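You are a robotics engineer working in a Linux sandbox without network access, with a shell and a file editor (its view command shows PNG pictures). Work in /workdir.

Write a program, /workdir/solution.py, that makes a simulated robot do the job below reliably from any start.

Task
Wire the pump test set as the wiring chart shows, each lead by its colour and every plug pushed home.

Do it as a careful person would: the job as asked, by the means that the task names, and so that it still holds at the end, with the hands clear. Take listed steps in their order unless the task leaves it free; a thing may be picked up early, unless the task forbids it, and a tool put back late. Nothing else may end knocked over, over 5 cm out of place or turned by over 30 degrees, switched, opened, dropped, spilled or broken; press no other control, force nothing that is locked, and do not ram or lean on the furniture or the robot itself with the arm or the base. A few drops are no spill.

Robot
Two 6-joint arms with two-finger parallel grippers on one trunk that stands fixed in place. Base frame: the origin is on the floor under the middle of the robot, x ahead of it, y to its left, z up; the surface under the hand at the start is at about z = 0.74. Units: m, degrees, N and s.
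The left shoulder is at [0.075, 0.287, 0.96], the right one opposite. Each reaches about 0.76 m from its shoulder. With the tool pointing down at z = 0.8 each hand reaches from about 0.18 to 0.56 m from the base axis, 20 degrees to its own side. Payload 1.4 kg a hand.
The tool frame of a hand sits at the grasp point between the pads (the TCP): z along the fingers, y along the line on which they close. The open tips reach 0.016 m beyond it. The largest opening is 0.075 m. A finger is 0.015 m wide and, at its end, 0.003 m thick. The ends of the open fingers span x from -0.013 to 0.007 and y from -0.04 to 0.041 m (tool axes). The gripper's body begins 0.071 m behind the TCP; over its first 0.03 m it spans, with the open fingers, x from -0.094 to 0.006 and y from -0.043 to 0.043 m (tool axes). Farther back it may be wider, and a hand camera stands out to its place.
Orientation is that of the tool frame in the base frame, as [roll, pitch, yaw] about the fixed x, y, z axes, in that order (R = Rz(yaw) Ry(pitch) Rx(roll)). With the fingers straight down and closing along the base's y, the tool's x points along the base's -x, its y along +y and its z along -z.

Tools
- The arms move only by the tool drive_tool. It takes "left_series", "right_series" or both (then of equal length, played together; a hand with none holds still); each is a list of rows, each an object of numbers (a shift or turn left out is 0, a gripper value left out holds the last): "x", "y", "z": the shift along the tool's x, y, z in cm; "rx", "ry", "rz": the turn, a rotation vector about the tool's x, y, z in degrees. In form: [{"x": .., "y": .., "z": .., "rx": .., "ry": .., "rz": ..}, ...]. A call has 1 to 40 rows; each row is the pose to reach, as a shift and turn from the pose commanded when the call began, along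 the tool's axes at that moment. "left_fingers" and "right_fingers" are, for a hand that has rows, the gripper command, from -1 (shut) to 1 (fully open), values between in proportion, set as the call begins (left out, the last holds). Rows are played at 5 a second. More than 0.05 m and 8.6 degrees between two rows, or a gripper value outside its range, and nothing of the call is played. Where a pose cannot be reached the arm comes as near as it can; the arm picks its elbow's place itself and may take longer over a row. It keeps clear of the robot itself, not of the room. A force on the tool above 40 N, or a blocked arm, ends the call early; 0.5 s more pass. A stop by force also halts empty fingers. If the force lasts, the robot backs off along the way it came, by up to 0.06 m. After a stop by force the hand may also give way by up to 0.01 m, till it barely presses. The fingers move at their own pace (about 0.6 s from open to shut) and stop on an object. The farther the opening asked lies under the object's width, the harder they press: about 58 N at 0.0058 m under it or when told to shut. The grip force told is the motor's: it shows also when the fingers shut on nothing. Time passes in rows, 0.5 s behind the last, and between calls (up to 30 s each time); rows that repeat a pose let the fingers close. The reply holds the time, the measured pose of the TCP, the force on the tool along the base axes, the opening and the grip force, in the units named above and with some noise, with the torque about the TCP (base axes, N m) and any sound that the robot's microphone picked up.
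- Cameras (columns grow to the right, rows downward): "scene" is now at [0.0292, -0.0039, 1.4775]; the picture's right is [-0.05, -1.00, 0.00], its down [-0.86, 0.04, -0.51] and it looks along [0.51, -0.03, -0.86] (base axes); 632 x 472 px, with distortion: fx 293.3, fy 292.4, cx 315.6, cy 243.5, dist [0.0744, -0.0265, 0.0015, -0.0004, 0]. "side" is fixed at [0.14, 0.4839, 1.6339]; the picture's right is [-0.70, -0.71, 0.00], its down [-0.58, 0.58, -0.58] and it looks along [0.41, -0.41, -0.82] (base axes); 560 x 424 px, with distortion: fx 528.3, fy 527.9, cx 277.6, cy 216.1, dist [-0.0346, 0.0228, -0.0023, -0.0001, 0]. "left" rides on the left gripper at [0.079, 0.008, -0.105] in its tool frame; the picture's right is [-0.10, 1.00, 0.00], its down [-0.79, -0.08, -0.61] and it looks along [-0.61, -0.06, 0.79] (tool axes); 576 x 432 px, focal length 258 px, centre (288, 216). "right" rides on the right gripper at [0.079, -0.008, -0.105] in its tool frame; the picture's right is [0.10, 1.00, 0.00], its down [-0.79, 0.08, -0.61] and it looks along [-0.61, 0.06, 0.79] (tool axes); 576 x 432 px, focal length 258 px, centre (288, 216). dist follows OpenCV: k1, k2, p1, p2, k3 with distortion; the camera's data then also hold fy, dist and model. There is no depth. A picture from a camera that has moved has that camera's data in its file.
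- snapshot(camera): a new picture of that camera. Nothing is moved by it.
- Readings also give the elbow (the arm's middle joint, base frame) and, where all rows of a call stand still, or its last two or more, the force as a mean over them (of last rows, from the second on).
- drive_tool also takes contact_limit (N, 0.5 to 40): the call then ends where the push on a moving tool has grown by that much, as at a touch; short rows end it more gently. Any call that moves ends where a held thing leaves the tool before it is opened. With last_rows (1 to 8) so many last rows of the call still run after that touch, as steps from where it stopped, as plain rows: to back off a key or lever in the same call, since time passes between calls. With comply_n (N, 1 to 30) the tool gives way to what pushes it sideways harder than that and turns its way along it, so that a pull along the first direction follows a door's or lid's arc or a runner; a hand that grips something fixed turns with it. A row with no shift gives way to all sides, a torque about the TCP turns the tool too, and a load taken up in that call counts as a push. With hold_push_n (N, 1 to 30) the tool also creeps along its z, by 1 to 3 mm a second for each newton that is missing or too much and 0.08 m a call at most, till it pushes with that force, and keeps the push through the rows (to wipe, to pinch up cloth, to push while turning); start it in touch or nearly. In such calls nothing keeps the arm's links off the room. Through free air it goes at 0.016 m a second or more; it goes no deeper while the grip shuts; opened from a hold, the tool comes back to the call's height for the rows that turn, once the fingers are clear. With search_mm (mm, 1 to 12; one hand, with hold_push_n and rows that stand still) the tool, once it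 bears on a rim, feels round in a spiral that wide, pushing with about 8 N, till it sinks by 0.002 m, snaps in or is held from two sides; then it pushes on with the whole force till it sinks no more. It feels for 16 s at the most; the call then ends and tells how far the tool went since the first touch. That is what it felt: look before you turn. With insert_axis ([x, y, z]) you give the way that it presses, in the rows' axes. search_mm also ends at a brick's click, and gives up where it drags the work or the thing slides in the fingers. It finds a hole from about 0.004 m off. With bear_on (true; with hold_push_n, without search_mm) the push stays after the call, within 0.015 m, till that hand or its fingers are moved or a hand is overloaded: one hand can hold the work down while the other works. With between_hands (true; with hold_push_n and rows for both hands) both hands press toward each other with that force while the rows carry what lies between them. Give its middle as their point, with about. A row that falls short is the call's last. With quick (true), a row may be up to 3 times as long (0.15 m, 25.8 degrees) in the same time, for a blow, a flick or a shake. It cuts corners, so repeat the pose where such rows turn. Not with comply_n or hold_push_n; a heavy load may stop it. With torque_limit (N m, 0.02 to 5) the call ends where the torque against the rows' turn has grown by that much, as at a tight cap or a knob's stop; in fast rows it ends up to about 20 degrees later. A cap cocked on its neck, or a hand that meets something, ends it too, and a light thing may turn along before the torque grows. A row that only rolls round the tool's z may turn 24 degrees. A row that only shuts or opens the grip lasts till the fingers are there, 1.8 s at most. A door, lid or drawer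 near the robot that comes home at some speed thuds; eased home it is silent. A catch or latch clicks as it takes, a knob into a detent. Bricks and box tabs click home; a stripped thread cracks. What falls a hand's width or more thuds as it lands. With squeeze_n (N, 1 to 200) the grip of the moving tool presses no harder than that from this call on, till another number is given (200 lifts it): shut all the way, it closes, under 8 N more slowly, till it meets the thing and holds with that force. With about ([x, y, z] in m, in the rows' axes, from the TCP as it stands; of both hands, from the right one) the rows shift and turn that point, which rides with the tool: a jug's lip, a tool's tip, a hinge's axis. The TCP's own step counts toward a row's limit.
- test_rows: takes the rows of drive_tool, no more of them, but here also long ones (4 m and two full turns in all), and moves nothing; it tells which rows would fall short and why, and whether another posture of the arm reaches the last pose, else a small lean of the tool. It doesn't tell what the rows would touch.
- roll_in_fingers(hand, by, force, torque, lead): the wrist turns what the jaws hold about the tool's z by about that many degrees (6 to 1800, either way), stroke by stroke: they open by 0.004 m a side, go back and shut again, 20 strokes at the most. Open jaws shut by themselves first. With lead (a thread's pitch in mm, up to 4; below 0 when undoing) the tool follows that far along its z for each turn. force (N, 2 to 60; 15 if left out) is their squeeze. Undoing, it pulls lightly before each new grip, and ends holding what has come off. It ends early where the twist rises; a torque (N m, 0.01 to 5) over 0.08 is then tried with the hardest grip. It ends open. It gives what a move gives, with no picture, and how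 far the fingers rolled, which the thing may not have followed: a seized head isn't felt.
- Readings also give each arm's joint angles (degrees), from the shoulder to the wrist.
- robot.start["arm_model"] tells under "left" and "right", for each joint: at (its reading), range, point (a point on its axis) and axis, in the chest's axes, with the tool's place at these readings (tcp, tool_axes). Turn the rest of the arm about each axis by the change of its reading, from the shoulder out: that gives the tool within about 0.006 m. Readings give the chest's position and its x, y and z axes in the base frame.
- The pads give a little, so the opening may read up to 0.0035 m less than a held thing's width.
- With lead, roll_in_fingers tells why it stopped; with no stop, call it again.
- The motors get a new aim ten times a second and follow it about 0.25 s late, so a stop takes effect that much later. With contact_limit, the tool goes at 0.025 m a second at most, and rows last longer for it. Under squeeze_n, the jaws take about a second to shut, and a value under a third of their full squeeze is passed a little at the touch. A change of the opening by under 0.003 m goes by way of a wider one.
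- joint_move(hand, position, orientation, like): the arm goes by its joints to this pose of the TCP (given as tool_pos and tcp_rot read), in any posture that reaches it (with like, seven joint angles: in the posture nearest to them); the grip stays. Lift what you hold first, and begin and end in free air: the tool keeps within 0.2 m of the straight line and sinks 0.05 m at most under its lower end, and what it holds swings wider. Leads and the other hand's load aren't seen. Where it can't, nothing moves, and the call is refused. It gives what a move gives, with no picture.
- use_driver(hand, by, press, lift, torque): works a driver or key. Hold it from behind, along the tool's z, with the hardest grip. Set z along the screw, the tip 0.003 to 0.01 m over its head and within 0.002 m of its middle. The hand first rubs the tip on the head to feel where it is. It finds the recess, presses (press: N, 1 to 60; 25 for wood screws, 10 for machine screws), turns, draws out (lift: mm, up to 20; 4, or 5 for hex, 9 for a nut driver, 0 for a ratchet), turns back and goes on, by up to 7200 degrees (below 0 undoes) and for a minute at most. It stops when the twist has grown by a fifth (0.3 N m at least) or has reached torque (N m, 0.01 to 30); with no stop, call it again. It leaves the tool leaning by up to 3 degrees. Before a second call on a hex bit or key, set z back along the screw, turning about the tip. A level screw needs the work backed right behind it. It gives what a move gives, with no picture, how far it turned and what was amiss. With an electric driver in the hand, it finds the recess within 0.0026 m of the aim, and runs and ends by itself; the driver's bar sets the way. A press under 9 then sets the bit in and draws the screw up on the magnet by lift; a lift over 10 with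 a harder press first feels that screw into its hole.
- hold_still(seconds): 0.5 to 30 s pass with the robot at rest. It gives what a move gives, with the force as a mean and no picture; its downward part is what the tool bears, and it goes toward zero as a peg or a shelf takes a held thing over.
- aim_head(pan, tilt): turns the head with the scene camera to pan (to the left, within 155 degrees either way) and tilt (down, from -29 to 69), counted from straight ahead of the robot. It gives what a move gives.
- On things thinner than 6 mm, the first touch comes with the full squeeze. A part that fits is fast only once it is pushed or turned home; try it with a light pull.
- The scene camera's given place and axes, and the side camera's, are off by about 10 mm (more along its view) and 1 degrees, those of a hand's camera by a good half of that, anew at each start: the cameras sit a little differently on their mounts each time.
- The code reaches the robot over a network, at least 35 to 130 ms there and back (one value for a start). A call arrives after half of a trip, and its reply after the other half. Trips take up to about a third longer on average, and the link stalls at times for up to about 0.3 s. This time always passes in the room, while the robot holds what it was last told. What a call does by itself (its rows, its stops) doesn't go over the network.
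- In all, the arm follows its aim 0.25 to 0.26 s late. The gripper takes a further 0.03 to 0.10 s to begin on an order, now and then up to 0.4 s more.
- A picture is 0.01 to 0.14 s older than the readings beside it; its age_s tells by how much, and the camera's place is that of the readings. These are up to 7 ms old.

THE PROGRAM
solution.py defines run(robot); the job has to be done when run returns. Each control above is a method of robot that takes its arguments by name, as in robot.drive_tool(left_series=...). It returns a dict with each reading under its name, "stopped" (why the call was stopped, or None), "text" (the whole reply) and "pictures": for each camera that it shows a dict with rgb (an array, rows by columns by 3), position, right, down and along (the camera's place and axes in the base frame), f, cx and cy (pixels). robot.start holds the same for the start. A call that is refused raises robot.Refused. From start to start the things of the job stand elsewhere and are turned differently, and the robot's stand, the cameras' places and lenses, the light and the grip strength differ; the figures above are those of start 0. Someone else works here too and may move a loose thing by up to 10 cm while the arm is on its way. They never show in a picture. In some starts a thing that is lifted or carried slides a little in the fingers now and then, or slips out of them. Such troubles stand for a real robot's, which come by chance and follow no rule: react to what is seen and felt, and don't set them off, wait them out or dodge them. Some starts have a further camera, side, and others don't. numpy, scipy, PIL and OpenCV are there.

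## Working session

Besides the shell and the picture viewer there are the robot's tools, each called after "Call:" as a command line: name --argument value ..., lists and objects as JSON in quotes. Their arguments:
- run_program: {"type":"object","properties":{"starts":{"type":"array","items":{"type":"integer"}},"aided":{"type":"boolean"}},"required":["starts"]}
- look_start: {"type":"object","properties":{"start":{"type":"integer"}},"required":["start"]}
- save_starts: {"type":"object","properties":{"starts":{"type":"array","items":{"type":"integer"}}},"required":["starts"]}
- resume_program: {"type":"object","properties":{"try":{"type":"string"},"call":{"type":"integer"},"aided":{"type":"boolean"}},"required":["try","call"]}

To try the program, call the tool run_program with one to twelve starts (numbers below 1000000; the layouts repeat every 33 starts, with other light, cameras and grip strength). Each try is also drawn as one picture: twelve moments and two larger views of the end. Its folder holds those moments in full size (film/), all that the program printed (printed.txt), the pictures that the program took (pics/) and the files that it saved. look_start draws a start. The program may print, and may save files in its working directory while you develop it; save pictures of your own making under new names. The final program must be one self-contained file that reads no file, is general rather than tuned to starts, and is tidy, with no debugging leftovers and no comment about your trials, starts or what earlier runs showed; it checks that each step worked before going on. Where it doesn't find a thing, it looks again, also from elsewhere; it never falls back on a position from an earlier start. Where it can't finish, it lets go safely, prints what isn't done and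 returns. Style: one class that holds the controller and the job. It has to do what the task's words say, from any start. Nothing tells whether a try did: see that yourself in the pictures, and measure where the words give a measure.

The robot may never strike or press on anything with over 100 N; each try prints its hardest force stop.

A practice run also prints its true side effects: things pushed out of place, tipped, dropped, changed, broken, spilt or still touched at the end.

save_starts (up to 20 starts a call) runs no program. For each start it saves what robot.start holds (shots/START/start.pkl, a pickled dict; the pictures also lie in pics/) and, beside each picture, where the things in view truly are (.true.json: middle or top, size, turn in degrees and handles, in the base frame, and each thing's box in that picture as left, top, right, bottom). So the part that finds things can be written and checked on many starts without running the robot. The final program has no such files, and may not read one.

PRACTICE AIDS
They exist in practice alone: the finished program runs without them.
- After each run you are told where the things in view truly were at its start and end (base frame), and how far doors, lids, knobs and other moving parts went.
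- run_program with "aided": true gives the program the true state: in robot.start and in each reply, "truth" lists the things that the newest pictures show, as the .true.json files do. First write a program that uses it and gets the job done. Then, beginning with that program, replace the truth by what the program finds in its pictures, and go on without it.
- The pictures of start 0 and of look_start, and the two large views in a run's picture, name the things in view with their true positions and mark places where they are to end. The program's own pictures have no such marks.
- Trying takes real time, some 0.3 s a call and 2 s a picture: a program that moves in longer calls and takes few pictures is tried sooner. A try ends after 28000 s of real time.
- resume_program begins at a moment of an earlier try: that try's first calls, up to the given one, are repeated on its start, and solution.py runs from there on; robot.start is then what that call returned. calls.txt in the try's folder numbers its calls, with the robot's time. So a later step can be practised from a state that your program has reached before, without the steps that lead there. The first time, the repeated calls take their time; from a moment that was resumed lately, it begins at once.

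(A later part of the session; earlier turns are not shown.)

Call:
run_program --starts '[1015,1022,1023,1024,1025,1026,1038,1039,1040,1041,1042,1048]' --aided false

```text
start 1015: the program ran to its end; ended at 871 s after 699 calls; force stops 0; side effects: none; picture: runs/046_start1015/film.png
truly, at the start (base frame, m): blue patch lead middle [0.238, -0.067, 0.743]; blue plug middle [0.239, 0.161, 0.746], turned 0.0 degrees; blue plug middle [0.236, -0.295, 0.746], turned 0.0 degrees; red patch lead middle [0.314, 0.128, 0.743]; red plug middle [0.341, 0.355, 0.746], turned -7.0 degrees; red plug middle [0.288, -0.098, 0.746], turned -7.0 degrees; yellow patch lead middle [0.411, -0.121, 0.744]; yellow plug middle [0.389, 0.102, 0.747], turned 11.0 degrees; yellow plug middle [0.404, -0.348, 0.746], turned -3.0 degrees; black patch lead middle [0.364, 0.05, 0.743]; black plug middle [0.372, 0.278, 0.746], turned -2.0 degrees; black plug middle [0.355, -0.177, 0.746], turned -2.0 degrees; brown patch lead middle [0.417, 0.051, 0.743]; brown plug middle [0.43, 0.278, 0.746], turned -2.0 degrees; brown plug middle [0.397, -0.177, 0.746], turned -6.0 degrees
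truly, at the end (base frame, m): blue patch lead middle [0.334, -0.135, 0.764]; blue plug middle [0.448, -0.04, 0.785], turned -90.0 degrees; blue plug middle [0.448, -0.218, 0.785], turned 91.0 degrees; red patch lead middle [0.335, 0.19, 0.765]; red plug middle [0.448, 0.291, 0.785], turned -91.0 degrees; red plug middle [0.448, 0.1, 0.785], turned 92.0 degrees; yellow patch lead middle [0.334, -0.175, 0.765]; yellow plug middle [0.448, -0.08, 0.785], turned -91.0 degrees; yellow plug middle [0.448, -0.26, 0.785], turned 91.0 degrees; black patch lead middle [0.335, 0.149, 0.764]; black plug middle [0.448, 0.249, 0.785], turned -90.0 degrees; black plug middle [0.448, 0.06, 0.785], turned 90.0 degrees; brown patch lead middle [0.367, -0.159, 0.759]; brown plug middle [0.448, 0.0, 0.785], turned -88.0 degrees; brown plug middle [0.448, -0.302, 0.785], turned 90.0 degrees; torn diaphragm middle [0.29, 0.59, 0.749], turned -20.0 degrees
Setback: the fingers did not close on the yellow plug alone.
Setback: the fingers did not come down beside the yellow plug.
All five leads are plugged in as the chart shows.

start 1022: the program ran to its end; ended at 778 s after 596 calls; force stops 0; side effects: none; picture: runs/046_start1022/film.png
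truly, at the start (base frame, m): blue patch lead middle [0.291, -0.072, 0.743]; blue plug middle [0.295, 0.156, 0.746], turned -1.0 degrees; blue plug middle [0.287, -0.3, 0.746], turned -1.0 degrees; red patch lead middle [0.327, 0.06, 0.743]; red plug middle [0.323, 0.288, 0.746], turned 1.0 degrees; red plug middle [0.332, -0.168, 0.746], turned 1.0 degrees; yellow patch lead middle [0.374, -0.057, 0.743]; yellow plug middle [0.385, 0.171, 0.746], turned -3.0 degrees; yellow plug middle [0.363, -0.285, 0.746], turned -3.0 degrees; black patch lead middle [0.432, 0.113, 0.743]; black plug middle [0.47, 0.338, 0.746], turned -10.0 degrees; black plug middle [0.394, -0.112, 0.746], turned -10.0 degrees; brown patch lead middle [0.438, -0.098, 0.743]; brown plug middle [0.449, 0.13, 0.746], turned -3.0 degrees; brown plug middle [0.428, -0.325, 0.746], turned -3.0 degrees
truly, at the end (base frame, m): blue patch lead middle [0.384, -0.135, 0.766]; blue plug middle [0.498, -0.04, 0.785], turned -90.0 degrees; blue plug middle [0.498, -0.218, 0.785], turned 89.0 degrees; red patch lead middle [0.385, 0.19, 0.766]; red plug middle [0.498, 0.291, 0.785], turned -91.0 degrees; red plug middle [0.498, 0.1, 0.785], turned 91.0 degrees; yellow patch lead middle [0.384, -0.175, 0.764]; yellow plug middle [0.498, -0.08, 0.785], turned -90.0 degrees; yellow plug middle [0.498, -0.26, 0.785], turned 89.0 degrees; black patch lead middle [0.385, 0.149, 0.764]; black plug middle [0.498, 0.249, 0.785], turned -91.0 degrees; black plug middle [0.498, 0.06, 0.785], turned 90.0 degrees; brown patch lead middle [0.409, -0.153, 0.77]; brown plug middle [0.498, 0.0, 0.785], turned -89.0 degrees; brown plug middle [0.498, -0.302, 0.785], turned 89.0 degrees; torn diaphragm middle [0.34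, 0.59, 0.749], turned -20.0 degrees
All five leads are plugged in as the chart shows.

start 1023: the program ran to its end; ended at 781 s after 591 calls; force stops 0; side effects: none; picture: runs/046_start1023/film.png
truly, at the start (base frame, m): blue patch lead middle [0.295, -0.019, 0.743]; blue plug middle [0.296, 0.209, 0.746], turned 0.0 degrees; blue plug middle [0.295, -0.247, 0.746], turned 0.0 degrees; red patch lead middle [0.35, 0.039, 0.743]; red plug middle [0.356, 0.267, 0.746], turned -1.0 degrees; red plug middle [0.344, -0.189, 0.746], turned -1.0 degrees; yellow patch lead middle [0.371, -0.074, 0.743]; yellow plug middle [0.375, 0.153, 0.746], turned -1.0 degrees; yellow plug middle [0.367, -0.302, 0.746], turned -1.0 degrees; black patch lead middle [0.407, 0.067, 0.743]; black plug middle [0.42, 0.295, 0.746], turned -3.0 degrees; black plug middle [0.394, -0.16, 0.746], turned -3.0 degrees; brown patch lead middle [0.457, -0.117, 0.743]; brown plug middle [0.475, 0.11, 0.746], turned -4.0 degrees; brown plug middle [0.439, -0.344, 0.746], turned -4.0 degrees
truly, at the end (base frame, m): blue patch lead middle [0.383, -0.134, 0.765]; blue plug middle [0.498, -0.04, 0.785], turned -90.0 degrees; blue plug middle [0.498, -0.218, 0.785], turned 90.0 degrees; red patch lead middle [0.385, 0.19, 0.765]; red plug middle [0.498, 0.291, 0.785], turned -89.0 degrees; red plug middle [0.498, 0.1, 0.785], turned 91.0 degrees; yellow patch lead middle [0.384, -0.175, 0.764]; yellow plug middle [0.498, -0.08, 0.785], turned -89.0 degrees; yellow plug middle [0.498, -0.26, 0.785], turned 89.0 degrees; black patch lead middle [0.385, 0.149, 0.763]; black plug middle [0.498, 0.249, 0.785], turned -88.0 degrees; black plug middle [0.498, 0.06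, 0.785], turned 91.0 degrees; brown patch lead middle [0.409, -0.153, 0.77]; brown plug middle [0.498, 0.0, 0.785], turned -88.0 degrees; brown plug middle [0.498, -0.302, 0.785], turned 92.0 degrees; torn diaphragm middle [0.34, 0.59, 0.749], turned -20.0 degrees
All five leads are plugged in as the chart shows.

start 1024: the program ran to its end; ended at 873 s after 648 calls; force stops 0; side effects: none; picture: runs/046_start1024/film.png
truly, at the start (base frame, m): blue patch lead middle [0.316, -0.106, 0.743]; blue plug middle [0.317, 0.122, 0.746], turned 0.0 degrees; blue plug middle [0.315, -0.334, 0.746], turned 0.0 degrees; red patch lead middle [0.349, -0.016, 0.743]; red plug middle [0.348, 0.212, 0.746], turned 0.0 degrees; red plug middle [0.35, -0.244, 0.746], turned 0.0 degrees; yellow patch lead middle [0.374, -0.124, 0.743]; yellow plug middle [0.384, 0.104, 0.746], turned -3.0 degrees; yellow plug middle [0.363, -0.352, 0.746], turned -3.0 degrees; black patch lead middle [0.451, 0.031, 0.743]; black plug middle [0.439, 0.258, 0.746], turned 3.0 degrees; black plug middle [0.463, -0.197, 0.746], turned 3.0 degrees; brown patch lead middle [0.47, -0.061, 0.743]; brown plug middle [0.46, 0.167, 0.746], turned 3.0 degrees; brown plug middle [0.48, -0.289, 0.746], turned 3.0 degrees
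truly, at the end (base frame, m): blue patch lead middle [0.383, -0.184, 0.765]; blue plug middle [0.498, -0.09, 0.785], turned -89.0 degrees; blue plug middle [0.498, -0.268, 0.785], turned 92.0 degrees; red patch lead middle [0.385, 0.14, 0.765]; red plug middle [0.498, 0.241, 0.785], turned -91.0 degrees; red plug middle [0.498, 0.05, 0.785], turned 92.0 degrees; yellow patch lead middle [0.384, -0.225, 0.764]; yellow plug middle [0.498, -0.13, 0.785], turned -90.0 degrees; yellow plug middle [0.498, -0.31, 0.785], turned 91.0 degrees; black patch lead middle [0.385, 0.099, 0.764]; black plug middle [0.498, 0.199, 0.785], turned -90.0 degrees; black plug middle [0.498, 0.01, 0.785], turned 90.0 degrees; brown patch lead middle [0.409, -0.203, 0.77]; brown plug middle [0.498, -0.05, 0.785], turned -90.0 degrees; brown plug middle [0.498, -0.352, 0.785], turned 89.0 degrees; torn diaphragm middle [0.34, 0.54, 0.749], turned -20.0 degrees
All five leads are plugged in as the chart shows.

start 1025: the program ran to its end; ended at 755 s after 586 calls; force stops 0; side effects: none; picture: runs/046_start1025/film.png
truly, at the start (base frame, m): blue patch lead middle [0.264, -0.164, 0.743]; blue plug middle [0.26, 0.064, 0.746], turned 1.0 degrees; blue plug middle [0.267, -0.392, 0.746], turned 1.0 degrees; red patch lead middle [0.308, 0.084, 0.743]; red plug middle [0.33, 0.31, 0.746], turned -6.0 degrees; red plug middle [0.285, -0.143, 0.746], turned -6.0 degrees; yellow patch lead middle [0.324, -0.108, 0.743]; yellow plug middle [0.332, 0.119, 0.746], turned -2.0 degrees; yellow plug middle [0.317, -0.336, 0.746], turned -2.0 degrees; black patch lead middle [0.409, 0.047, 0.743]; black plug middle [0.427, 0.274, 0.746], turned -6.0 degrees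; black plug middle [0.424, -0.177, 0.746], turned 10.0 degrees; brown patch lead middle [0.386, -0.073, 0.744]; brown plug middle [0.408, 0.153, 0.746], turned -9.0 degrees; brown plug middle [0.402, -0.298, 0.746], turned 13.0 degrees
truly, at the end (base frame, m): blue patch lead middle [0.333, -0.184, 0.765]; blue plug middle [0.448, -0.09, 0.785], turned -91.0 degrees; blue plug middle [0.448, -0.268, 0.785], turned 90.0 degrees; red patch lead middle [0.335, 0.139, 0.766]; red plug middle [0.448, 0.241, 0.785], turned -91.0 degrees; red plug middle [0.448, 0.05, 0.785], turned 90.0 degrees; yellow patch lead middle [0.334, -0.225, 0.764]; yellow plug middle [0.448, -0.13, 0.785], turned -90.0 degrees; yellow plug middle [0.448, -0.31, 0.785], turned 92.0 degrees; black patch lead middle [0.335, 0.099, 0.764]; black plug middle [0.448, 0.199, 0.785], turned -90.0 degrees; black plug middle [0.448, 0.01, 0.785], turned 91.0 degrees; brown patch lead middle [0.359, -0.203, 0.769]; brown plug middle [0.448, -0.05, 0.785], turned -89.0 degrees; brown plug middle [0.448, -0.352, 0.785], turned 92.0 degrees; torn diaphragm middle [0.29, 0.54, 0.749], turned -20.0 degrees
All five leads are plugged in as the chart shows.

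start 1026: the program ran to its end; ended at 1419 s after 969 calls; force stops 1, the hardest at 43 N; side effects: none; picture: runs/046_start1026/film.png
truly, at the start (base frame, m): blue patch lead middle [0.257, -0.13, 0.743]; blue plug middle [0.269, 0.098, 0.746], turned -3.0 degrees; blue plug middle [0.244, -0.358, 0.746], turned -3.0 degrees; red patch lead middle [0.4, -0.008, 0.745]; red plug middle [0.294, 0.191, 0.746], turned 32.0 degrees; red plug middle [0.429, -0.225, 0.746], turned -13.0 degrees; yellow patch lead middle [0.395, -0.099, 0.744]; yellow plug middle [0.449, 0.121, 0.746], turned 170.0 degrees; yellow plug middle [0.358, -0.322, 0.746], turned -3.0 degrees; black patch lead middle [0.377, 0.011, 0.746]; black plug middle [0.379, 0.238, 0.746], turned -4.0 degrees; black plug middle [0.343, -0.213, 0.746], turned -18.0 degrees; brown patch lead middle [0.387, -0.1, 0.743]; brown plug middle [0.391, 0.128, 0.747], turned 0.0 degrees; brown plug middle [0.398, -0.328, 0.746], turned 1.0 degrees; torn diaphragm middle [0.29, 0.54, 0.749], turned -20.0 degrees
truly, at the end (base frame, m): blue patch lead middle [0.334, -0.184, 0.764]; blue plug middle [0.448, -0.09, 0.785], turned -89.0 degrees; blue plug middle [0.448, -0.268, 0.785], turned 91.0 degrees; red patch lead middle [0.336, 0.14, 0.764]; red plug middle [0.448, 0.241, 0.785], turned -91.0 degrees; red plug middle [0.448, 0.05, 0.785], turned 92.0 degrees; yellow patch lead middle [0.346, -0.207, 0.756]; yellow plug middle [0.427, -0.026, 0.747], turned -44.0 degrees; yellow plug middle [0.448, -0.31, 0.785], turned 90.0 degrees; black patch lead middle [0.334, 0.101, 0.765]; black plug middle [0.448, 0.199, 0.785], turned -90.0 degrees; black plug middle [0.448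, 0.01, 0.785], turned 90.0 degrees; brown patch lead middle [0.364, -0.207, 0.759]; brown plug middle [0.448, -0.05, 0.785], turned -91.0 degrees; brown plug middle [0.448, -0.352, 0.785], turned 90.0 degrees; torn diaphragm middle [0.29, 0.54, 0.749], turned -20.0 degrees
Setback: the right hand met something (stopped in row 1 (right hand): the force on the tool passed its limit at 43 N (the readings are from after the stop); the commanded pose is now the measured one).
Setback: the fingers did not come down beside the yellow plug.
Setback: the fingers did not close on the yellow plug alone.
Not done: the yellow plug is not home in CONTROLLER W.

start 1038: the program ran to its end; ended at 792 s after 599 calls; force stops 0; side effects: none; picture: runs/046_start1038/film.png
truly, at the start (base frame, m): blue patch lead middle [0.303, -0.146, 0.743]; blue plug middle [0.291, 0.082, 0.746], turned 3.0 degrees; blue plug middle [0.316, -0.373, 0.746], turned 3.0 degrees; red patch lead middle [0.324, 0.099, 0.743]; red plug middle [0.306, 0.326, 0.746], turned 4.0 degrees; red plug middle [0.342, -0.129, 0.746], turned 4.0 degrees; yellow patch lead middle [0.366, 0.01, 0.743]; yellow plug middle [0.365, 0.238, 0.746], turned 0.0 degrees; yellow plug middle [0.368, -0.218, 0.746], turned 0.0 degrees; black patch lead middle [0.388, 0.096, 0.743]; black plug middle [0.375, 0.324, 0.746], turned 3.0 degrees; black plug middle [0.4, -0.131, 0.746], turned 3.0 degrees; brown patch lead middle [0.467, 0.045, 0.743]; brown plug middle [0.467, 0.273, 0.746], turned 0.0 degrees; brown plug middle [0.467, -0.183, 0.746], turned 0.0 degrees
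truly, at the end (base frame, m): blue patch lead middle [0.383, -0.134, 0.766]; blue plug middle [0.498, -0.04, 0.785], turned -89.0 degrees; blue plug middle [0.498, -0.218, 0.785], turned 89.0 degrees; red patch lead middle [0.385, 0.19, 0.766]; red plug middle [0.498, 0.291, 0.785], turned -92.0 degrees; red plug middle [0.498, 0.1, 0.785], turned 90.0 degrees; yellow patch lead middle [0.384, -0.175, 0.764]; yellow plug middle [0.498, -0.08, 0.785], turned -90.0 degrees; yellow plug middle [0.498, -0.26, 0.785], turned 92.0 degrees; black patch lead middle [0.385, 0.149, 0.764]; black plug middle [0.498, 0.249, 0.785], turned -90.0 degrees; black plug middle [0.498, 0.06, 0.785], turned 91.0 degrees; brown patch lead middle [0.409, -0.153, 0.769]; brown plug middle [0.498, 0.0, 0.785], turned -90.0 degrees; brown plug middle [0.498, -0.302, 0.785], turned 89.0 degrees; torn diaphragm middle [0.34, 0.59, 0.749], turned -20.0 degrees
All five leads are plugged in as the chart shows.

start 1039: the program ran to its end; ended at 1051 s after 774 calls; force stops 0; side effects: none; picture: runs/046_start1039/film.png
truly, at the start (base frame, m): blue patch lead middle [0.311, -0.093, 0.743]; blue plug middle [0.296, 0.134, 0.746], turned 4.0 degrees; blue plug middle [0.326, -0.321, 0.746], turned 4.0 degrees; red patch lead middle [0.322, 0.073, 0.743]; red plug middle [0.315, 0.301, 0.746], turned 2.0 degrees; red plug middle [0.329, -0.155, 0.746], turned 2.0 degrees; yellow patch lead middle [0.433, -0.081, 0.743]; yellow plug middle [0.491, 0.139, 0.746], turned -14.0 degrees; yellow plug middle [0.377, -0.302, 0.746], turned -14.0 degrees; black patch lead middle [0.433, 0.105, 0.743]; black plug middle [0.462, 0.331, 0.746], turned -7.0 degrees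; black plug middle [0.403, -0.121, 0.746], turned -8.0 degrees; brown patch lead middle [0.443, -0.04, 0.744]; brown plug middle [0.441, 0.187, 0.747], turned 1.0 degrees; brown plug middle [0.441, -0.268, 0.746], turned -5.0 degrees
truly, at the end (base frame, m): blue patch lead middle [0.383, -0.135, 0.766]; blue plug middle [0.498, -0.04, 0.785], turned -89.0 degrees; blue plug middle [0.498, -0.218, 0.785], turned 90.0 degrees; red patch lead middle [0.385, 0.19, 0.765]; red plug middle [0.498, 0.291, 0.785], turned -87.0 degrees; red plug middle [0.498, 0.1, 0.785], turned 90.0 degrees; yellow patch lead middle [0.384, -0.179, 0.763]; yellow plug middle [0.498, -0.08, 0.785], turned -90.0 degrees; yellow plug middle [0.498, -0.26, 0.785], turned 90.0 degrees; black patch lead middle [0.385, 0.149, 0.764]; black plug middle [0.498, 0.249, 0.785], turned -91.0 degrees; black plug middle [0.498, 0.06, 0.785], turned 90.0 degrees; brown patch lead middle [0.407, -0.152, 0.771]; brown plug middle [0.498, 0.0, 0.785], turned -90.0 degrees; brown plug middle [0.498, -0.302, 0.785], turned 90.0 degrees; torn diaphragm middle [0.34, 0.59, 0.749], turned -20.0 degrees
Setback: the left hand met something (stopped in row 1 (left hand): the held thing left the tool; the commanded pose is now the measured one).
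Setback: the right hand met something (stopped in row 2 (right hand): the held thing left the tool; the commanded pose is now the measured one).
All five leads are plugged in as the chart shows.

start 1040: the program ran to its end; ended at 771 s after 577 calls; force stops 0; side effects: none; picture: runs/046_start1040/film.png
truly, at the start (base frame, m): blue patch lead middle [0.278, -0.142, 0.743]; blue plug middle [0.272, 0.086, 0.746], turned 2.0 degrees; blue plug middle [0.285, -0.369, 0.746], turned 2.0 degrees; red patch lead middle [0.299, 0.073, 0.743]; red plug middle [0.309, 0.301, 0.746], turned -3.0 degrees; red plug middle [0.288, -0.154, 0.746], turned -3.0 degrees; yellow patch lead middle [0.336, -0.109, 0.743]; yellow plug middle [0.331, 0.119, 0.746], turned 1.0 degrees; yellow plug middle [0.341, -0.337, 0.746], turned 1.0 degrees; black patch lead middle [0.35, -0.028, 0.743]; black plug middle [0.346, 0.2, 0.746], turned 1.0 degrees; black plug middle [0.354, -0.256, 0.746], turned 1.0 degrees; brown patch lead middle [0.403, -0.143, 0.743]; brown plug middle [0.397, 0.085, 0.746], turned 2.0 degrees; brown plug middle [0.41, -0.371, 0.746], turned 2.0 degrees
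truly, at the end (base frame, m): blue patch lead middle [0.334, -0.185, 0.765]; blue plug middle [0.448, -0.09, 0.785], turned -89.0 degrees; blue plug middle [0.448, -0.268, 0.785], turned 89.0 degrees; red patch lead middle [0.335, 0.14, 0.765]; red plug middle [0.448, 0.241, 0.785], turned -90.0 degrees; red plug middle [0.448, 0.05, 0.785], turned 91.0 degrees; yellow patch lead middle [0.334, -0.226, 0.764]; yellow plug middle [0.448, -0.13, 0.785], turned -90.0 degrees; yellow plug middle [0.448, -0.31, 0.785], turned 90.0 degrees; black patch lead middle [0.335, 0.099, 0.764]; black plug middle [0.448, 0.199, 0.785], turned -90.0 degrees; black plug middle [0.448, 0.01, 0.785], turned 91.0 degrees; brown patch lead middle [0.359, -0.203, 0.77]; brown plug middle [0.448, -0.05, 0.785], turned -88.0 degrees; brown plug middle [0.448, -0.352, 0.785], turned 89.0 degrees; torn diaphragm middle [0.29, 0.54, 0.749], turned -20.0 degrees
All five leads are plugged in as the chart shows.

start 1041: the program ran to its end; ended at 1226 s after 886 calls; force stops 0; side effects: none; picture: runs/046_start1041/film.png
truly, at the start (base frame, m): blue patch lead middle [0.286, -0.111, 0.743]; blue plug middle [0.238, 0.104, 0.747], turned 26.0 degrees; blue plug middle [0.291, -0.337, 0.746], turned 3.0 degrees; red patch lead middle [0.277, 0.004, 0.744]; red plug middle [0.26, 0.23, 0.746], turned 5.0 degrees; red plug middle [0.33, -0.213, 0.747], turned 23.0 degrees; yellow patch lead middle [0.391, -0.056, 0.743]; yellow plug middle [0.445, 0.166, 0.747], turned -13.0 degrees; yellow plug middle [0.339, -0.278, 0.746], turned -13.0 degrees; black patch lead middle [0.394, 0.109, 0.743]; black plug middle [0.436, 0.333, 0.746], turned -11.0 degrees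; black plug middle [0.351, -0.115, 0.746], turned -11.0 degrees; brown patch lead middle [0.43, 0.02, 0.743]; brown plug middle [0.433, 0.248, 0.746], turned -1.0 degrees; brown plug middle [0.428, -0.208, 0.746], turned -1.0 degrees
truly, at the end (base frame, m): blue patch lead middle [0.334, -0.136, 0.764]; blue plug middle [0.448, -0.04, 0.785], turned -89.0 degrees; blue plug middle [0.448, -0.218, 0.785], turned 91.0 degrees; red patch lead middle [0.335, 0.19, 0.765]; red plug middle [0.448, 0.291, 0.785], turned -88.0 degrees; red plug middle [0.448, 0.1, 0.785], turned 92.0 degrees; yellow patch lead middle [0.361, -0.142, 0.759]; yellow plug middle [0.437, 0.05, 0.747], turned -43.0 degrees; yellow plug middle [0.448, -0.26, 0.785], turned 90.0 degrees; black patch lead middle [0.335, 0.148, 0.765]; black plug middle [0.448, 0.249, 0.785], turned -90.0 degrees; black plug middle [0.448, 0.06, 0.785], turned 90.0 degrees; brown patch lead middle [0.36, -0.154, 0.764]; brown plug middle [0.448, 0.0, 0.785], turned -89.0 degrees; brown plug middle [0.448, -0.302, 0.785], turned -91.0 degrees; torn diaphragm middle [0.29, 0.59, 0.749], turned -20.0 degrees
Setback: the fingers did not close on the brown plug alone.
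Setback: the right hand met something (stopped in row 1 (right hand): the held thing left the tool; the commanded pose is now the measured one).
Not done: the yellow plug is not home in CONTROLLER W.

start 1042: the program ran to its end; ended at 945 s after 724 calls; force stops 0; side effects: none; picture: runs/046_start1042/film.png
truly, at the start (base frame, m): blue patch lead middle [0.302, -0.011, 0.743]; blue plug middle [0.309, 0.217, 0.746], turned -2.0 degrees; blue plug middle [0.295, -0.239, 0.746], turned -2.0 degrees; red patch lead middle [0.349, 0.027, 0.743]; red plug middle [0.361, 0.254, 0.746], turned -3.0 degrees; red plug middle [0.337, -0.201, 0.746], turned -3.0 degrees; yellow patch lead middle [0.36, -0.136, 0.743]; yellow plug middle [0.384, 0.09, 0.746], turned -6.0 degrees; yellow plug middle [0.336, -0.363, 0.746], turned -6.0 degrees; black patch lead middle [0.461, 0.109, 0.743]; black plug middle [0.448, 0.337, 0.746], turned 4.0 degrees; black plug middle [0.477, -0.118, 0.747], turned 6.0 degrees; brown patch lead middle [0.472, -0.06, 0.743]; brown plug middle [0.447, 0.165, 0.747], turned 11.0 degrees; brown plug middle [0.483, -0.288, 0.746], turned 3.0 degrees
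truly, at the end (base frame, m): blue patch lead middle [0.383, -0.185, 0.765]; blue plug middle [0.498, -0.09, 0.785], turned -90.0 degrees; blue plug middle [0.498, -0.268, 0.785], turned 92.0 degrees; red patch lead middle [0.385, 0.14, 0.765]; red plug middle [0.498, 0.241, 0.785], turned -91.0 degrees; red plug middle [0.498, 0.05, 0.785], turned 92.0 degrees; yellow patch lead middle [0.384, -0.225, 0.764]; yellow plug middle [0.498, -0.13, 0.785], turned -90.0 degrees; yellow plug middle [0.498, -0.31, 0.785], turned 92.0 degrees; black patch lead middle [0.385, 0.099, 0.764]; black plug middle [0.498, 0.199, 0.785], turned -90.0 degrees; black plug middle [0.498, 0.01, 0.785], turned 91.0 degrees; brown patch lead middle [0.409, -0.203, 0.769]; brown plug middle [0.498, -0.05, 0.785], turned -88.0 degrees; brown plug middle [0.498, -0.352, 0.785], turned 89.0 degrees; torn diaphragm middle [0.34, 0.54, 0.749], turned -20.0 degrees
All five leads are plugged in as the chart shows.

start 1048: the program ran to its end; ended at 1016 s after 787 calls; force stops 1, the hardest at 42 N; side effects: none; picture: runs/046_start1048/film.png
truly, at the start (base frame, m): blue patch lead middle [0.238, -0.067, 0.743]; blue plug middle [0.239, 0.161, 0.746], turned 0.0 degrees; blue plug middle [0.236, -0.295, 0.746], turned 0.0 degrees; red patch lead middle [0.314, 0.128, 0.743]; red plug middle [0.341, 0.355, 0.746], turned -7.0 degrees; red plug middle [0.288, -0.098, 0.746], turned -7.0 degrees; yellow patch lead middle [0.411, -0.121, 0.744]; yellow plug middle [0.389, 0.102, 0.747], turned 11.0 degrees; yellow plug middle [0.404, -0.348, 0.746], turned -3.0 degrees; black patch lead middle [0.364, 0.05, 0.743]; black plug middle [0.372, 0.278, 0.746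], turned -2.0 degrees; black plug middle [0.355, -0.177, 0.746], turned -2.0 degrees; brown patch lead middle [0.417, 0.051, 0.743]; brown plug middle [0.43, 0.278, 0.746], turned -2.0 degrees; brown plug middle [0.397, -0.177, 0.746], turned -6.0 degrees
truly, at the end (base frame, m): blue patch lead middle [0.334, -0.141, 0.765]; blue plug middle [0.447, -0.04, 0.785], turned -90.0 degrees; blue plug middle [0.448, -0.218, 0.785], turned 90.0 degrees; red patch lead middle [0.335, 0.19, 0.765]; red plug middle [0.448, 0.291, 0.785], turned -89.0 degrees; red plug middle [0.448, 0.1, 0.785], turned 92.0 degrees; yellow patch lead middle [0.334, -0.174, 0.766]; yellow plug middle [0.448, -0.08, 0.785], turned 90.0 degrees; yellow plug middle [0.448, -0.26, 0.785], turned 90.0 degrees; black patch lead middle [0.335, 0.149, 0.764]; black plug middle [0.448, 0.249, 0.785], turned -90.0 degrees; black plug middle [0.448, 0.06, 0.785], turned 91.0 degrees; brown patch lead middle [0.372, -0.138, 0.772]; brown plug middle [0.448, 0.0, 0.785], turned -94.0 degrees; brown plug middle [0.448, -0.302, 0.785], turned 90.0 degrees; torn diaphragm middle [0.29, 0.59, 0.749], turned -20.0 degrees
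Setback: the fingers did not close on the yellow plug alone.
Setback: the fingers did not come down beside the yellow plug.
Setback: the right hand was held back.
Setback: the right hand was held back.
All five leads are plugged in as the chart shows.
```

View /workdir/runs/046_start1026/film.png

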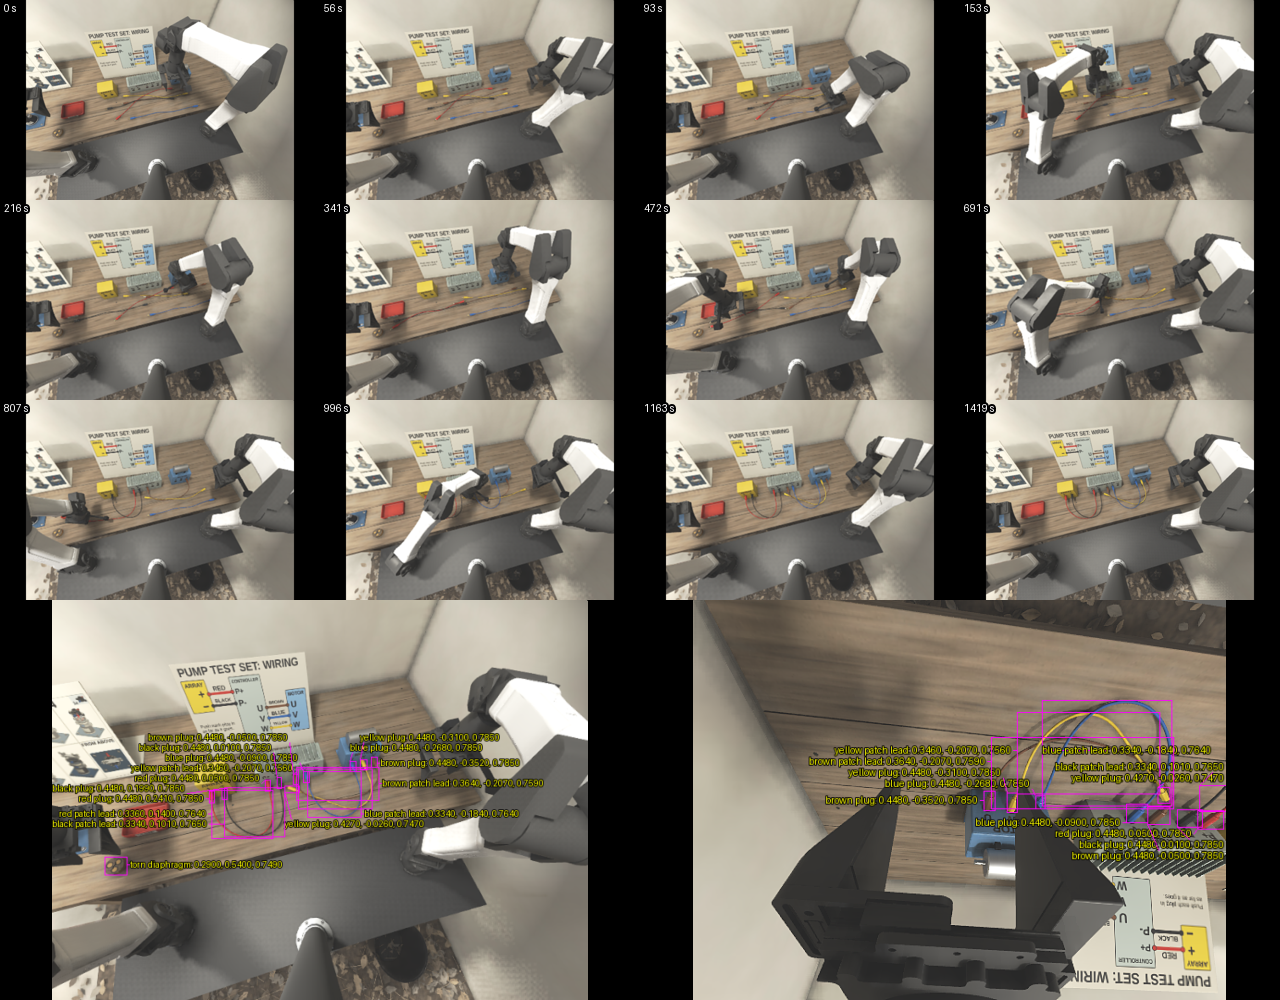

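View /workdir/runs/046_start1041/film.png

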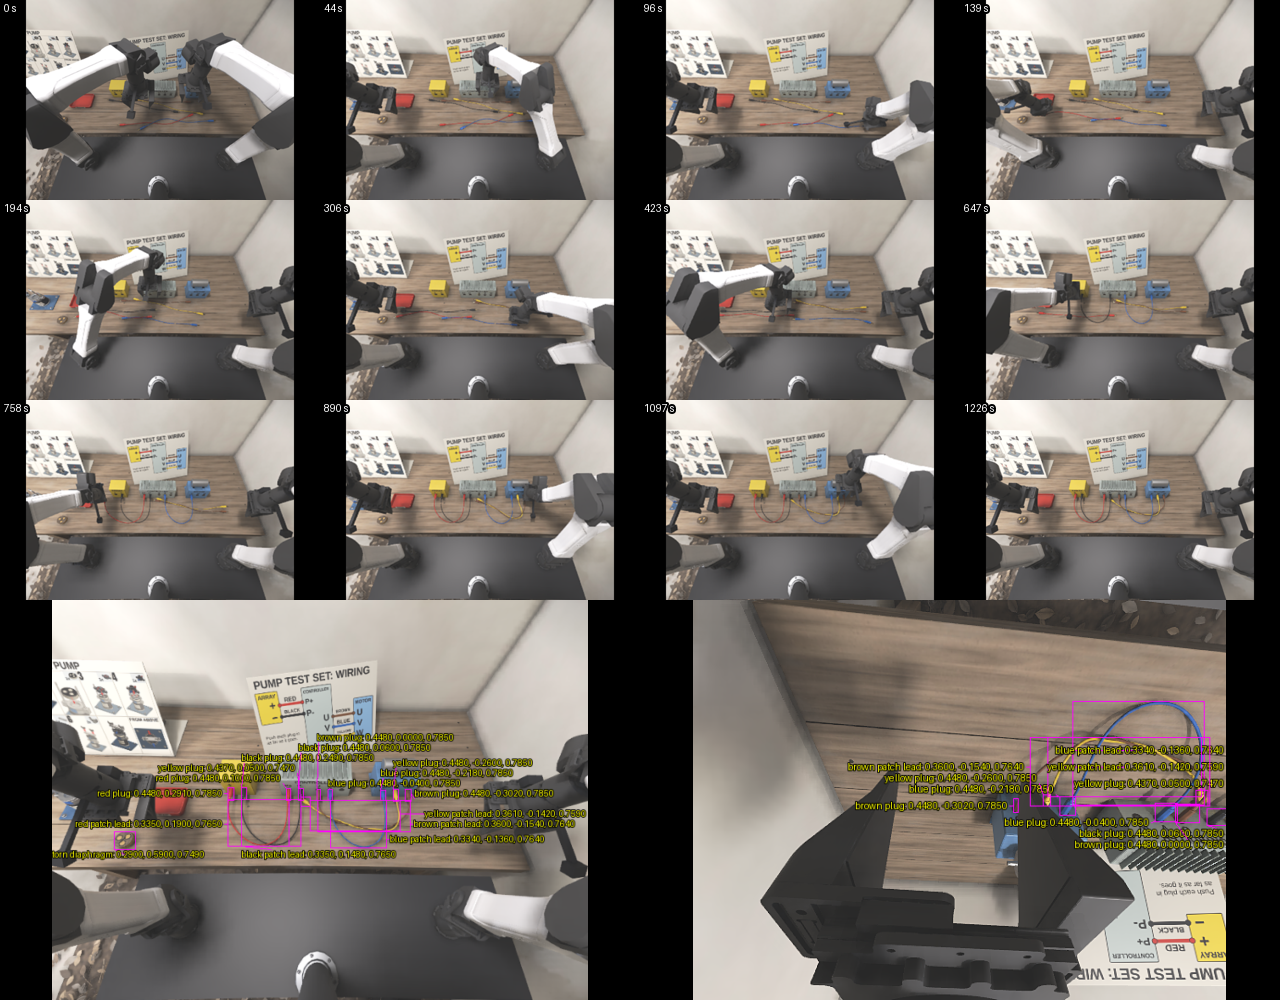

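```bash
cd /workdir; cp -r src old/src_046; cat src/p4_plugs.py
```

```text
    # ------------------------------------------------------------------ plugs

    @staticmethod
    def off_wood(view):
        """How each pixel's chroma differs from that of the bench."""
        if view.wood is None:
            pixels = project(view, BENCH[40::8, 60:-60:8])
            view.wood = np.median(sample(view.chroma, pixels)[sample(view.free, pixels) > 0.9], axis=0)
        return view.chroma - view.wood

    def tint(self, view, colour):
        """How much each pixel has a lead's colour: 0 on the bench, about 1 on the lead."""
        angle, strength = TINTS[colour]
        axes = frame(yaw=angle)[:2, :2].astype(np.float32) / strength
        along, across = np.moveaxis(self.off_wood(view) @ axes, 2, 0)
        too_strong = ramp(cv2.dilate(along, np.ones((5, 5))), 2.1, 2.7)
        stray = np.maximum(np.abs(across) - 0.17 / strength, 0)
        return (np.clip(along - 1.5 * stray, -0.3, 1.3) * (1 - too_strong)).astype(np.float32)

    def colour_of(self, view, pose):
        """The colour of the lead that is most like what shows of a plug's body at this pose."""
        core = np.mgrid[-BODY:-0.002:0.003, -0.003:0.004:0.003, -0.003:0.004:0.003].reshape(3, 1, -1).T
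        pixels = project(view, carry(pose, core))
        shades = sample(self.off_wood(view), pixels)[sample(view.free, pixels) > 0.9]
        if not len(shades):
            return None
        shade = np.median(shades, axis=0)
        return min(SHADES, key=lambda colour: norm(np.linspace(*SHADES[colour]) - shade, axis=1).min())

    def cues(self, view, colour):
        """Each pixel's tint, and how a sharp edge runs there as cosine and sine of twice its angle."""
        if view.grain is None:
            tones = np.log(view.rgb + 5)
            tones = cv2.GaussianBlur(tones, (0, 0), 0.5) - cv2.GaussianBlur(tones, (0, 0), 3)
            dx, dy = (cv2.Scharr(tones, -1, *order) / 32 for order in ((1, 0), (0, 1)))
            tensor = np.stack([dx * dx - dy * dy, 2 * dx * dy, dx * dx + dy * dy], axis=2)
            tensor = cv2.GaussianBlur(tensor.mean(axis=3), (0, 0), 0.6)
            view.grain = tensor[..., :2] / (tensor[..., 2:] + FAINT_EDGE ** 2)
        return np.dstack([self.tint(view, colour), view.grain])

    def plug_edges(self, view, pose):
        """The pieces of a plug's edges in sight, and for each the side (if any) where it ends."""
        eye, hulls, pieces, owners = carry(inv(pose), view.eye[:3, 3]), [], [], []
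        for part, (count, *ends) in enumerate(PLUG_PARTS):
            angles = (np.arange(count) + 0.5) * 2 * np.pi / count
            ring = np.c_[np.zeros(count), np.cos(angles), np.sin(angles)]
            front, rear = (ring * radius + [x, 0, 0] for x, radius in ends)
            outward = np.cross(np.roll(front, -1, axis=0) - front, front - rear)
            facing = np.sum(outward * (eye - front), axis=1) > 0
            lines = [np.stack([front, rear], 1)[facing ^ np.roll(facing, 1) | facing & (part == 0)]]
            for rim, shown in ((front, eye[0] > front[0, 0]), (rear, eye[0] < rear[0, 0])):
                lines.append(np.stack([rim, np.roll(rim, -1, axis=0)], 1)[(facing | shown) & (part < 2)])
            lines = np.vstack(lines)
            lengths = norm(np.diff(project(view, carry(pose, lines)), axis=1), axis=2)[:, 0]
            for (start, end), cuts in zip(lines, 1 + np.minimum(lengths // 3, 12)):
                points = start + np.arange(cuts + 1)[:, None] * (end - start) / cuts
                pieces += zip(points, points[1:])
                owners += [part] * int(cuts)
            pixels = project(view, carry(pose, np.r_[front, rear])).astype(np.float32)
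            hulls.append(cv2.convexHull(pixels)[:, 0])
        edges, hidden, covered = np.swapaxes(pieces, 0, 1), False, False
        pixels, normals = self.edge_pixels(view, pose, edges)
        spots = np.array([pixels - 0.2 * normals, pixels + 0.2 * normals])
        for part, hull in enumerate(hulls):
            legs, rays = np.roll(hull, -1, axis=0) - hull, spots[:, :, None] - hull
            inside = np.all(legs[:, 0] * rays[..., 1] > legs[:, 1] * rays[..., 0], axis=2)
            nearer = np.subtract(owners, part) * (eye[0] - edges[0, :, 0]) > 0
            hidden, covered = hidden | inside.all(axis=0) & nearer, covered | inside
        return edges[:, ~hidden], (1.0 * covered[0] - covered[1])[~hidden]

    def plug_marks(self, view, poses):
        """Where the edges of a plug lie in the picture, at poses that are near the first."""
        edges, sides = self.plug_edges(view, poses[0])
        start, end = (project(view, points @ poses[:, :3, :3].swapaxes(1, 2) + poses[:, None, :3, 3])
                      for points in edges)
        lengths = norm(end - start, axis=2) + 1e-6
        dx, dy = np.moveaxis(end - start, 2, 0) / lengths
        crosswise = edges[0, :, 0] == edges[1, :, 0]
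        return Record(pixels=(start + end) / 2, lengths=lengths * (1 + 1.5 * crosswise), rim=sides != 0,
                      outward=np.dstack([dy, -dx]) * sides[:, None],
                      grain=np.dstack([dy * dy - dx * dx, -2 * dx * dy]))

    def likeness(self, view, cues, poses):
        """For each pose, how well sharp edges and how well the tint show a plug there."""
        marks = self.plug_marks(view, poses)
        inner, outer = (np.minimum(sample(cues, marks.pixels + step * marks.outward)[..., 0], 0.8)
                        for step in (-2, 2))
        values = np.array([np.sum(sample(cues, marks.pixels)[..., 1:] * marks.grain, axis=2),
                           np.clip((inner - outer) / 0.4, -1, 1)])
        lengths = np.array([marks.lengths, marks.lengths * marks.rim])
        seen = lengths * sample(view.free, marks.pixels)
        return np.sum(values * seen, axis=2) / np.maximum(seen.sum(axis=2), 0.8 * lengths.sum(axis=2))

    def sweep_plug(self, view, cues, pose, across):
        """Shift a plug across the line of sight to where it fits best: (score, pose)."""
        marks = self.plug_marks(view, pose[None])
        scale = (middle(pose) - view.eye[:3, 3]) @ view.eye[:3, 2] / view.focal
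        pixels, lengths, reach = marks.pixels[0], marks.lengths[0], int(np.clip(across / scale, 1, 80))
        low = np.floor(pixels.min(axis=0)) - 3
        columns, rows = np.minimum(pixels.max(axis=0) - low + 4, 200).astype(int)
        template = np.zeros((rows, columns, 3), np.float32)
        stamps = [(0, np.c_[0 * lengths, marks.grain[0]] / lengths.sum())]
        stamps += [(step, np.outer(marks.rim, [-0.3 * step, 0, 0]) / (lengths @ marks.rim))
                   for step in (-2, 2)]
        for step, values in stamps:
            u, v = np.minimum(pixels + step * marks.outward[0] - low, 199).round().astype(int).T
            np.add.at(template, (v, u), values * lengths[:, None])
        window = np.dstack(np.meshgrid(*(np.arange(-reach, size + reach) for size in (columns, rows))))
        seen = sample(cues, window + low) * sample(view.free, window + low)[..., None]
        _, score, _, spot = cv2.minMaxLoc(correlate(seen, template))
        return score, frame(view.eye[:3, :2] @ np.subtract(spot, reach) * scale) @ pose

    def refine_plug(self, view, cues, guess, known, cov):
        """Climb from a guess to the likeliest pose of a plug that is known roughly."""
        pivot, dice = frame((-BODY, 0, 0)), np.random.default_rng(0)
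        sight = carry(inv(guess @ pivot), view.eye[:3, 3])
        spread = doubt(0.7, 3)
        spread[:3, :3] += np.outer(sight, sight) * 0.04 ** 2
        spread, best = inv(inv(spread) + inv(cov)), untwist(inv(known @ pivot) @ guess @ pivot)
        for _ in range(6):
            steps = np.r_[[best], dice.multivariate_normal(best, spread, 300)]
            poses = np.tile(np.eye(4), (len(steps), 1, 1))
            poses[:, :3, :3], poses[:, :3, 3] = Rotation.from_rotvec(steps[:, 3:]).as_matrix(), steps[:, :3]
            poses = known @ pivot @ poses @ inv(pivot)
            sharp, tinted = self.likeness(view, cues, poses)
            scores = sharp + tinted / 2 - 0.01 * np.sum(steps @ inv(cov) * steps, axis=1)
            top = np.argsort(-scores)[:20]
            best, away = steps[top[0]], steps[top] - steps[top[0]]
            spread = away.T @ away / len(top) + spread / 20
        return Record(pose=poses[top[0]], sharp=sharp[top[0]], tinted=tinted[top[0]], score=scores[top[0]],
                      clear=(sharp + tinted)[top[0]])

    def match_plug(self, view, cues, known, cov, turns, depths, across):
        """Search for a plug round a pose: turned, nearer or farther, and shifted in the picture."""
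        pivot, guesses = frame((-BODY / 2, 0, 0)), []
        sight = (known @ pivot)[:3, 3] - view.eye[:3, 3]
        for turn, depth in product(turns, depths):
            pose = frame(sight * depth) @ known @ pivot @ turn @ inv(pivot)
            score, pose = self.sweep_plug(view, cues, pose, across)
            step = untwist(inv(known @ pivot) @ pose @ pivot)
            guesses.append((score - 0.01 * step @ inv(cov + doubt(2, 2)) @ step, pose))
        guesses.sort(key=lambda guess: -guess[0])
        return max((self.refine_plug(view, cues, pose, known, cov) for _, pose in guesses[:2]),
                   key=lambda found: found.score)

    @staticmethod
    def bench_pixels(view):
        """Where a view shows each cell of the bench, and which of them it shows well."""
        pixels = project(view, BENCH)
        return pixels, (sample(view.free, pixels) > 0.9) & (norm(BENCH - view.eye[:3, 3], axis=2) < 0.33)

    def thick_spots(self, view, tint):
        """Places on the bench where the colour lies wider than a cable and no wider than a plug."""
        pixels, shown = self.bench_pixels(view)
        shown &= sample(tint, pixels) > 0.4
        places, pixels, spots = BENCH[shown][:30000], pixels[shown][:30000], []
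        if not len(places):
            return spots
        scale = view.focal / ((places - view.eye[:3, 3]) @ view.eye[:3, 2])
        circle = np.array(arc(0, 0, 1, 1, 0, 337.5)) * scale[:, None, None]
        inner, outer = (np.minimum(sample(tint, pixels[:, None] + circle * radius), 1)
                        for radius in (0.004, 0.016))
        scores = np.sort(inner)[:, :8].mean(axis=1) - np.sort(outer)[:, 6]
        while scores.max() > 0.25 and len(spots) < 4:
            spots.append(places[np.argmax(scores)])
            scores[norm(places - spots[-1], axis=1) < 0.024] = 0
        return spots

    @staticmethod
    def tail(view, tint, pose):
        """How well a cable, straight or bent, leaves the rear of a lying plug."""
        bend, run = np.meshgrid(np.linspace(-24, 24, 13), np.linspace(0.006, 0.03, 9), indexing="ij")
        points = np.dstack([-0.043 - run, bend * run * (run + 0.006) / 2, -run / 10])
        pixels = project(view, carry(pose, points))
        cable = np.where(sample(view.free, pixels) > 0.9, np.minimum(sample(tint, pixels), 0.8), 0.3)
        return cable.mean(axis=1).max()

    def right_way_round(self, view, colour, tint, pose):
        """How clearly a lying plug has its pin in front and its cable behind; below 0 if reversed."""
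        run = np.linspace(0.003, 0.012, 10)
        pixels = project(view, carry(pose, np.array([run, -BODY - run, -2 * run])[..., None] * (1, 0, 0)))
        sheen = np.log(sample(view.rgb, pixels) + 5) @ BRASS[colour]
        brass = np.where(sample(view.free, pixels) > 0.9, ramp(sheen - np.median(sheen[2]), 0, 0.8), 0.4)
        cable = self.tail(view, tint, pose) - self.tail(view, tint, turned(pose))
        return np.mean(brass[0] - brass[1]) + cable

    def find_plugs(self, view, colour):
        """The loose plugs of a colour that a view shows."""
        cues, plugs = self.cues(view, colour), []
        for spot in self.thick_spots(view, cues[..., 0]):
            tries = [self.sweep_plug(view, cues, frame(spot, yaw) @ frame((BODY / 2, 0, 0)), 0.012)
                     for yaw in range(0, 360, 12)]
            pose = max(tries, key=lambda item: item[0] + self.tail(view, cues[..., 0], item[1]) / 2)[1]
            for _ in range(2):
                known = frame((*pose[:2, 3], spot[2]), heading(pose))
                found = self.refine_plug(view, cues, pose, known, doubt((12, 12, 4), (2, 3, 12)))
                sure, pose = self.right_way_round(view, colour, cues[..., 0], found.pose), turned(found.pose)
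                if sure > 0:
                    break
            if self.colour_of(view, found.pose) == colour:
                plugs.append(Record(colour=colour, clear=found.clear - max(0, 0.8 - sure) / 2,
                                    pose=frame(found.pose[:3, 3], heading(found.pose))))
        return plugs

    def blank_leads(self, view, colour):
        """Mark the pixels of the other bright leads, which may hang before a plug, as unusable."""
        for other, (_, strength) in TINTS.items():
            if other != colour and strength > 0.5:
                view.free[cv2.dilate(self.tint(view, other), np.ones((3, 3))) > 0.65] = 0

    @staticmethod
    def level(view, pose, plane, limits):
        """Slide a seen plug along the line of sight, which tells little, toward its plane."""
        point = carry(pose, GRIP_POINT)
        sight, height = point - view.eye[:3, 3], carry(inv(plane), point)[2]
        return frame(-sight * np.clip(height, *limits) / (sight @ plane[:3, 2])) @ pose

    def follow_plug(self, hand, plug, across, landed=False):
        """Find a lying plug again from close by; gives how clearly it shows."""
        view, steps = self.look(hand), np.linspace(-1, 1, 5)
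        turns = [frame(yaw=yaw) for yaw in np.arange(-700 * across, 700 * across + 2, 4)]
        cov = doubt((600 * across, 600 * across, 2 + 120 * across), (4, 4, 500 * across))
        self.blank_leads(view, plug.colour)
        found = self.match_plug(view, self.cues(view, plug.colour), plug.pose, cov, turns,
                                steps * 4.5 * across, across)
        self.debug4 = view, found
        if self.colour_of(view, found.pose) != plug.colour:
            return 0
        if found.clear > FAINT:
            plane = frame((0, 0, self.fingertip_level(view.tool, self.gap(hand)) + PLUG_RADIUS))
            pose = self.level(view, found.pose, plane, (-0.002, 0.0007) if landed else (0, 0))
            plug.pose = frame(middle(pose), heading(pose)) @ frame((BODY / 2, 0, 0))
        return found.clear

    def follow_grip(self, view, colour, grip, plane):
        """See how a held plug sits in the fingers now; it is gripped in a known plane of the tool."""
        turns = [frame(tilt=tilt) for tilt in range(-16, 17, 4)]
        found = self.match_plug(view, self.cues(view, colour) * np.float32([0, 1, 1]), view.tool @ grip,
                                doubt((3, 0.4, 2), (2, 3.5, 1.2)), turns, (-0.05, 0, 0.05), 0.008)
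        self.debug4 = view, found
        pose = found.pose if found.sharp > 0.3 else view.tool @ grip
        return inv(view.tool) @ self.level(view, pose, view.tool @ plane, (-0.01, 0.01))
```

```bash
cd /workdir; python3 - <<'E'
import cv2,glob,numpy as np
rows=[]
for r,box in (('046_start1026',(130,110,510,270)),('046_start1041',(150,120,530,280))):
    fs=sorted(glob.glob(f'runs/{r}/film/*.png'))[2:11]
    ims=[]
    for f in fs:
        im=cv2.resize(cv2.imread(f)[box[1]:box[3],box[0]:box[2]],None,fx=1.5,fy=1.5,interpolation=cv2.INTER_CUBIC)
        cv2.putText(im,r[-4:]+f[-9:-4],(2,14),0,.5,(0,0,255)); ims.append(im)
    rows+=[np.hstack(ims[i:i+3]) for i in (0,3,6)]
cv2.imwrite('v/a.png',np.vstack(rows))
E
```

```text
(no output)
```

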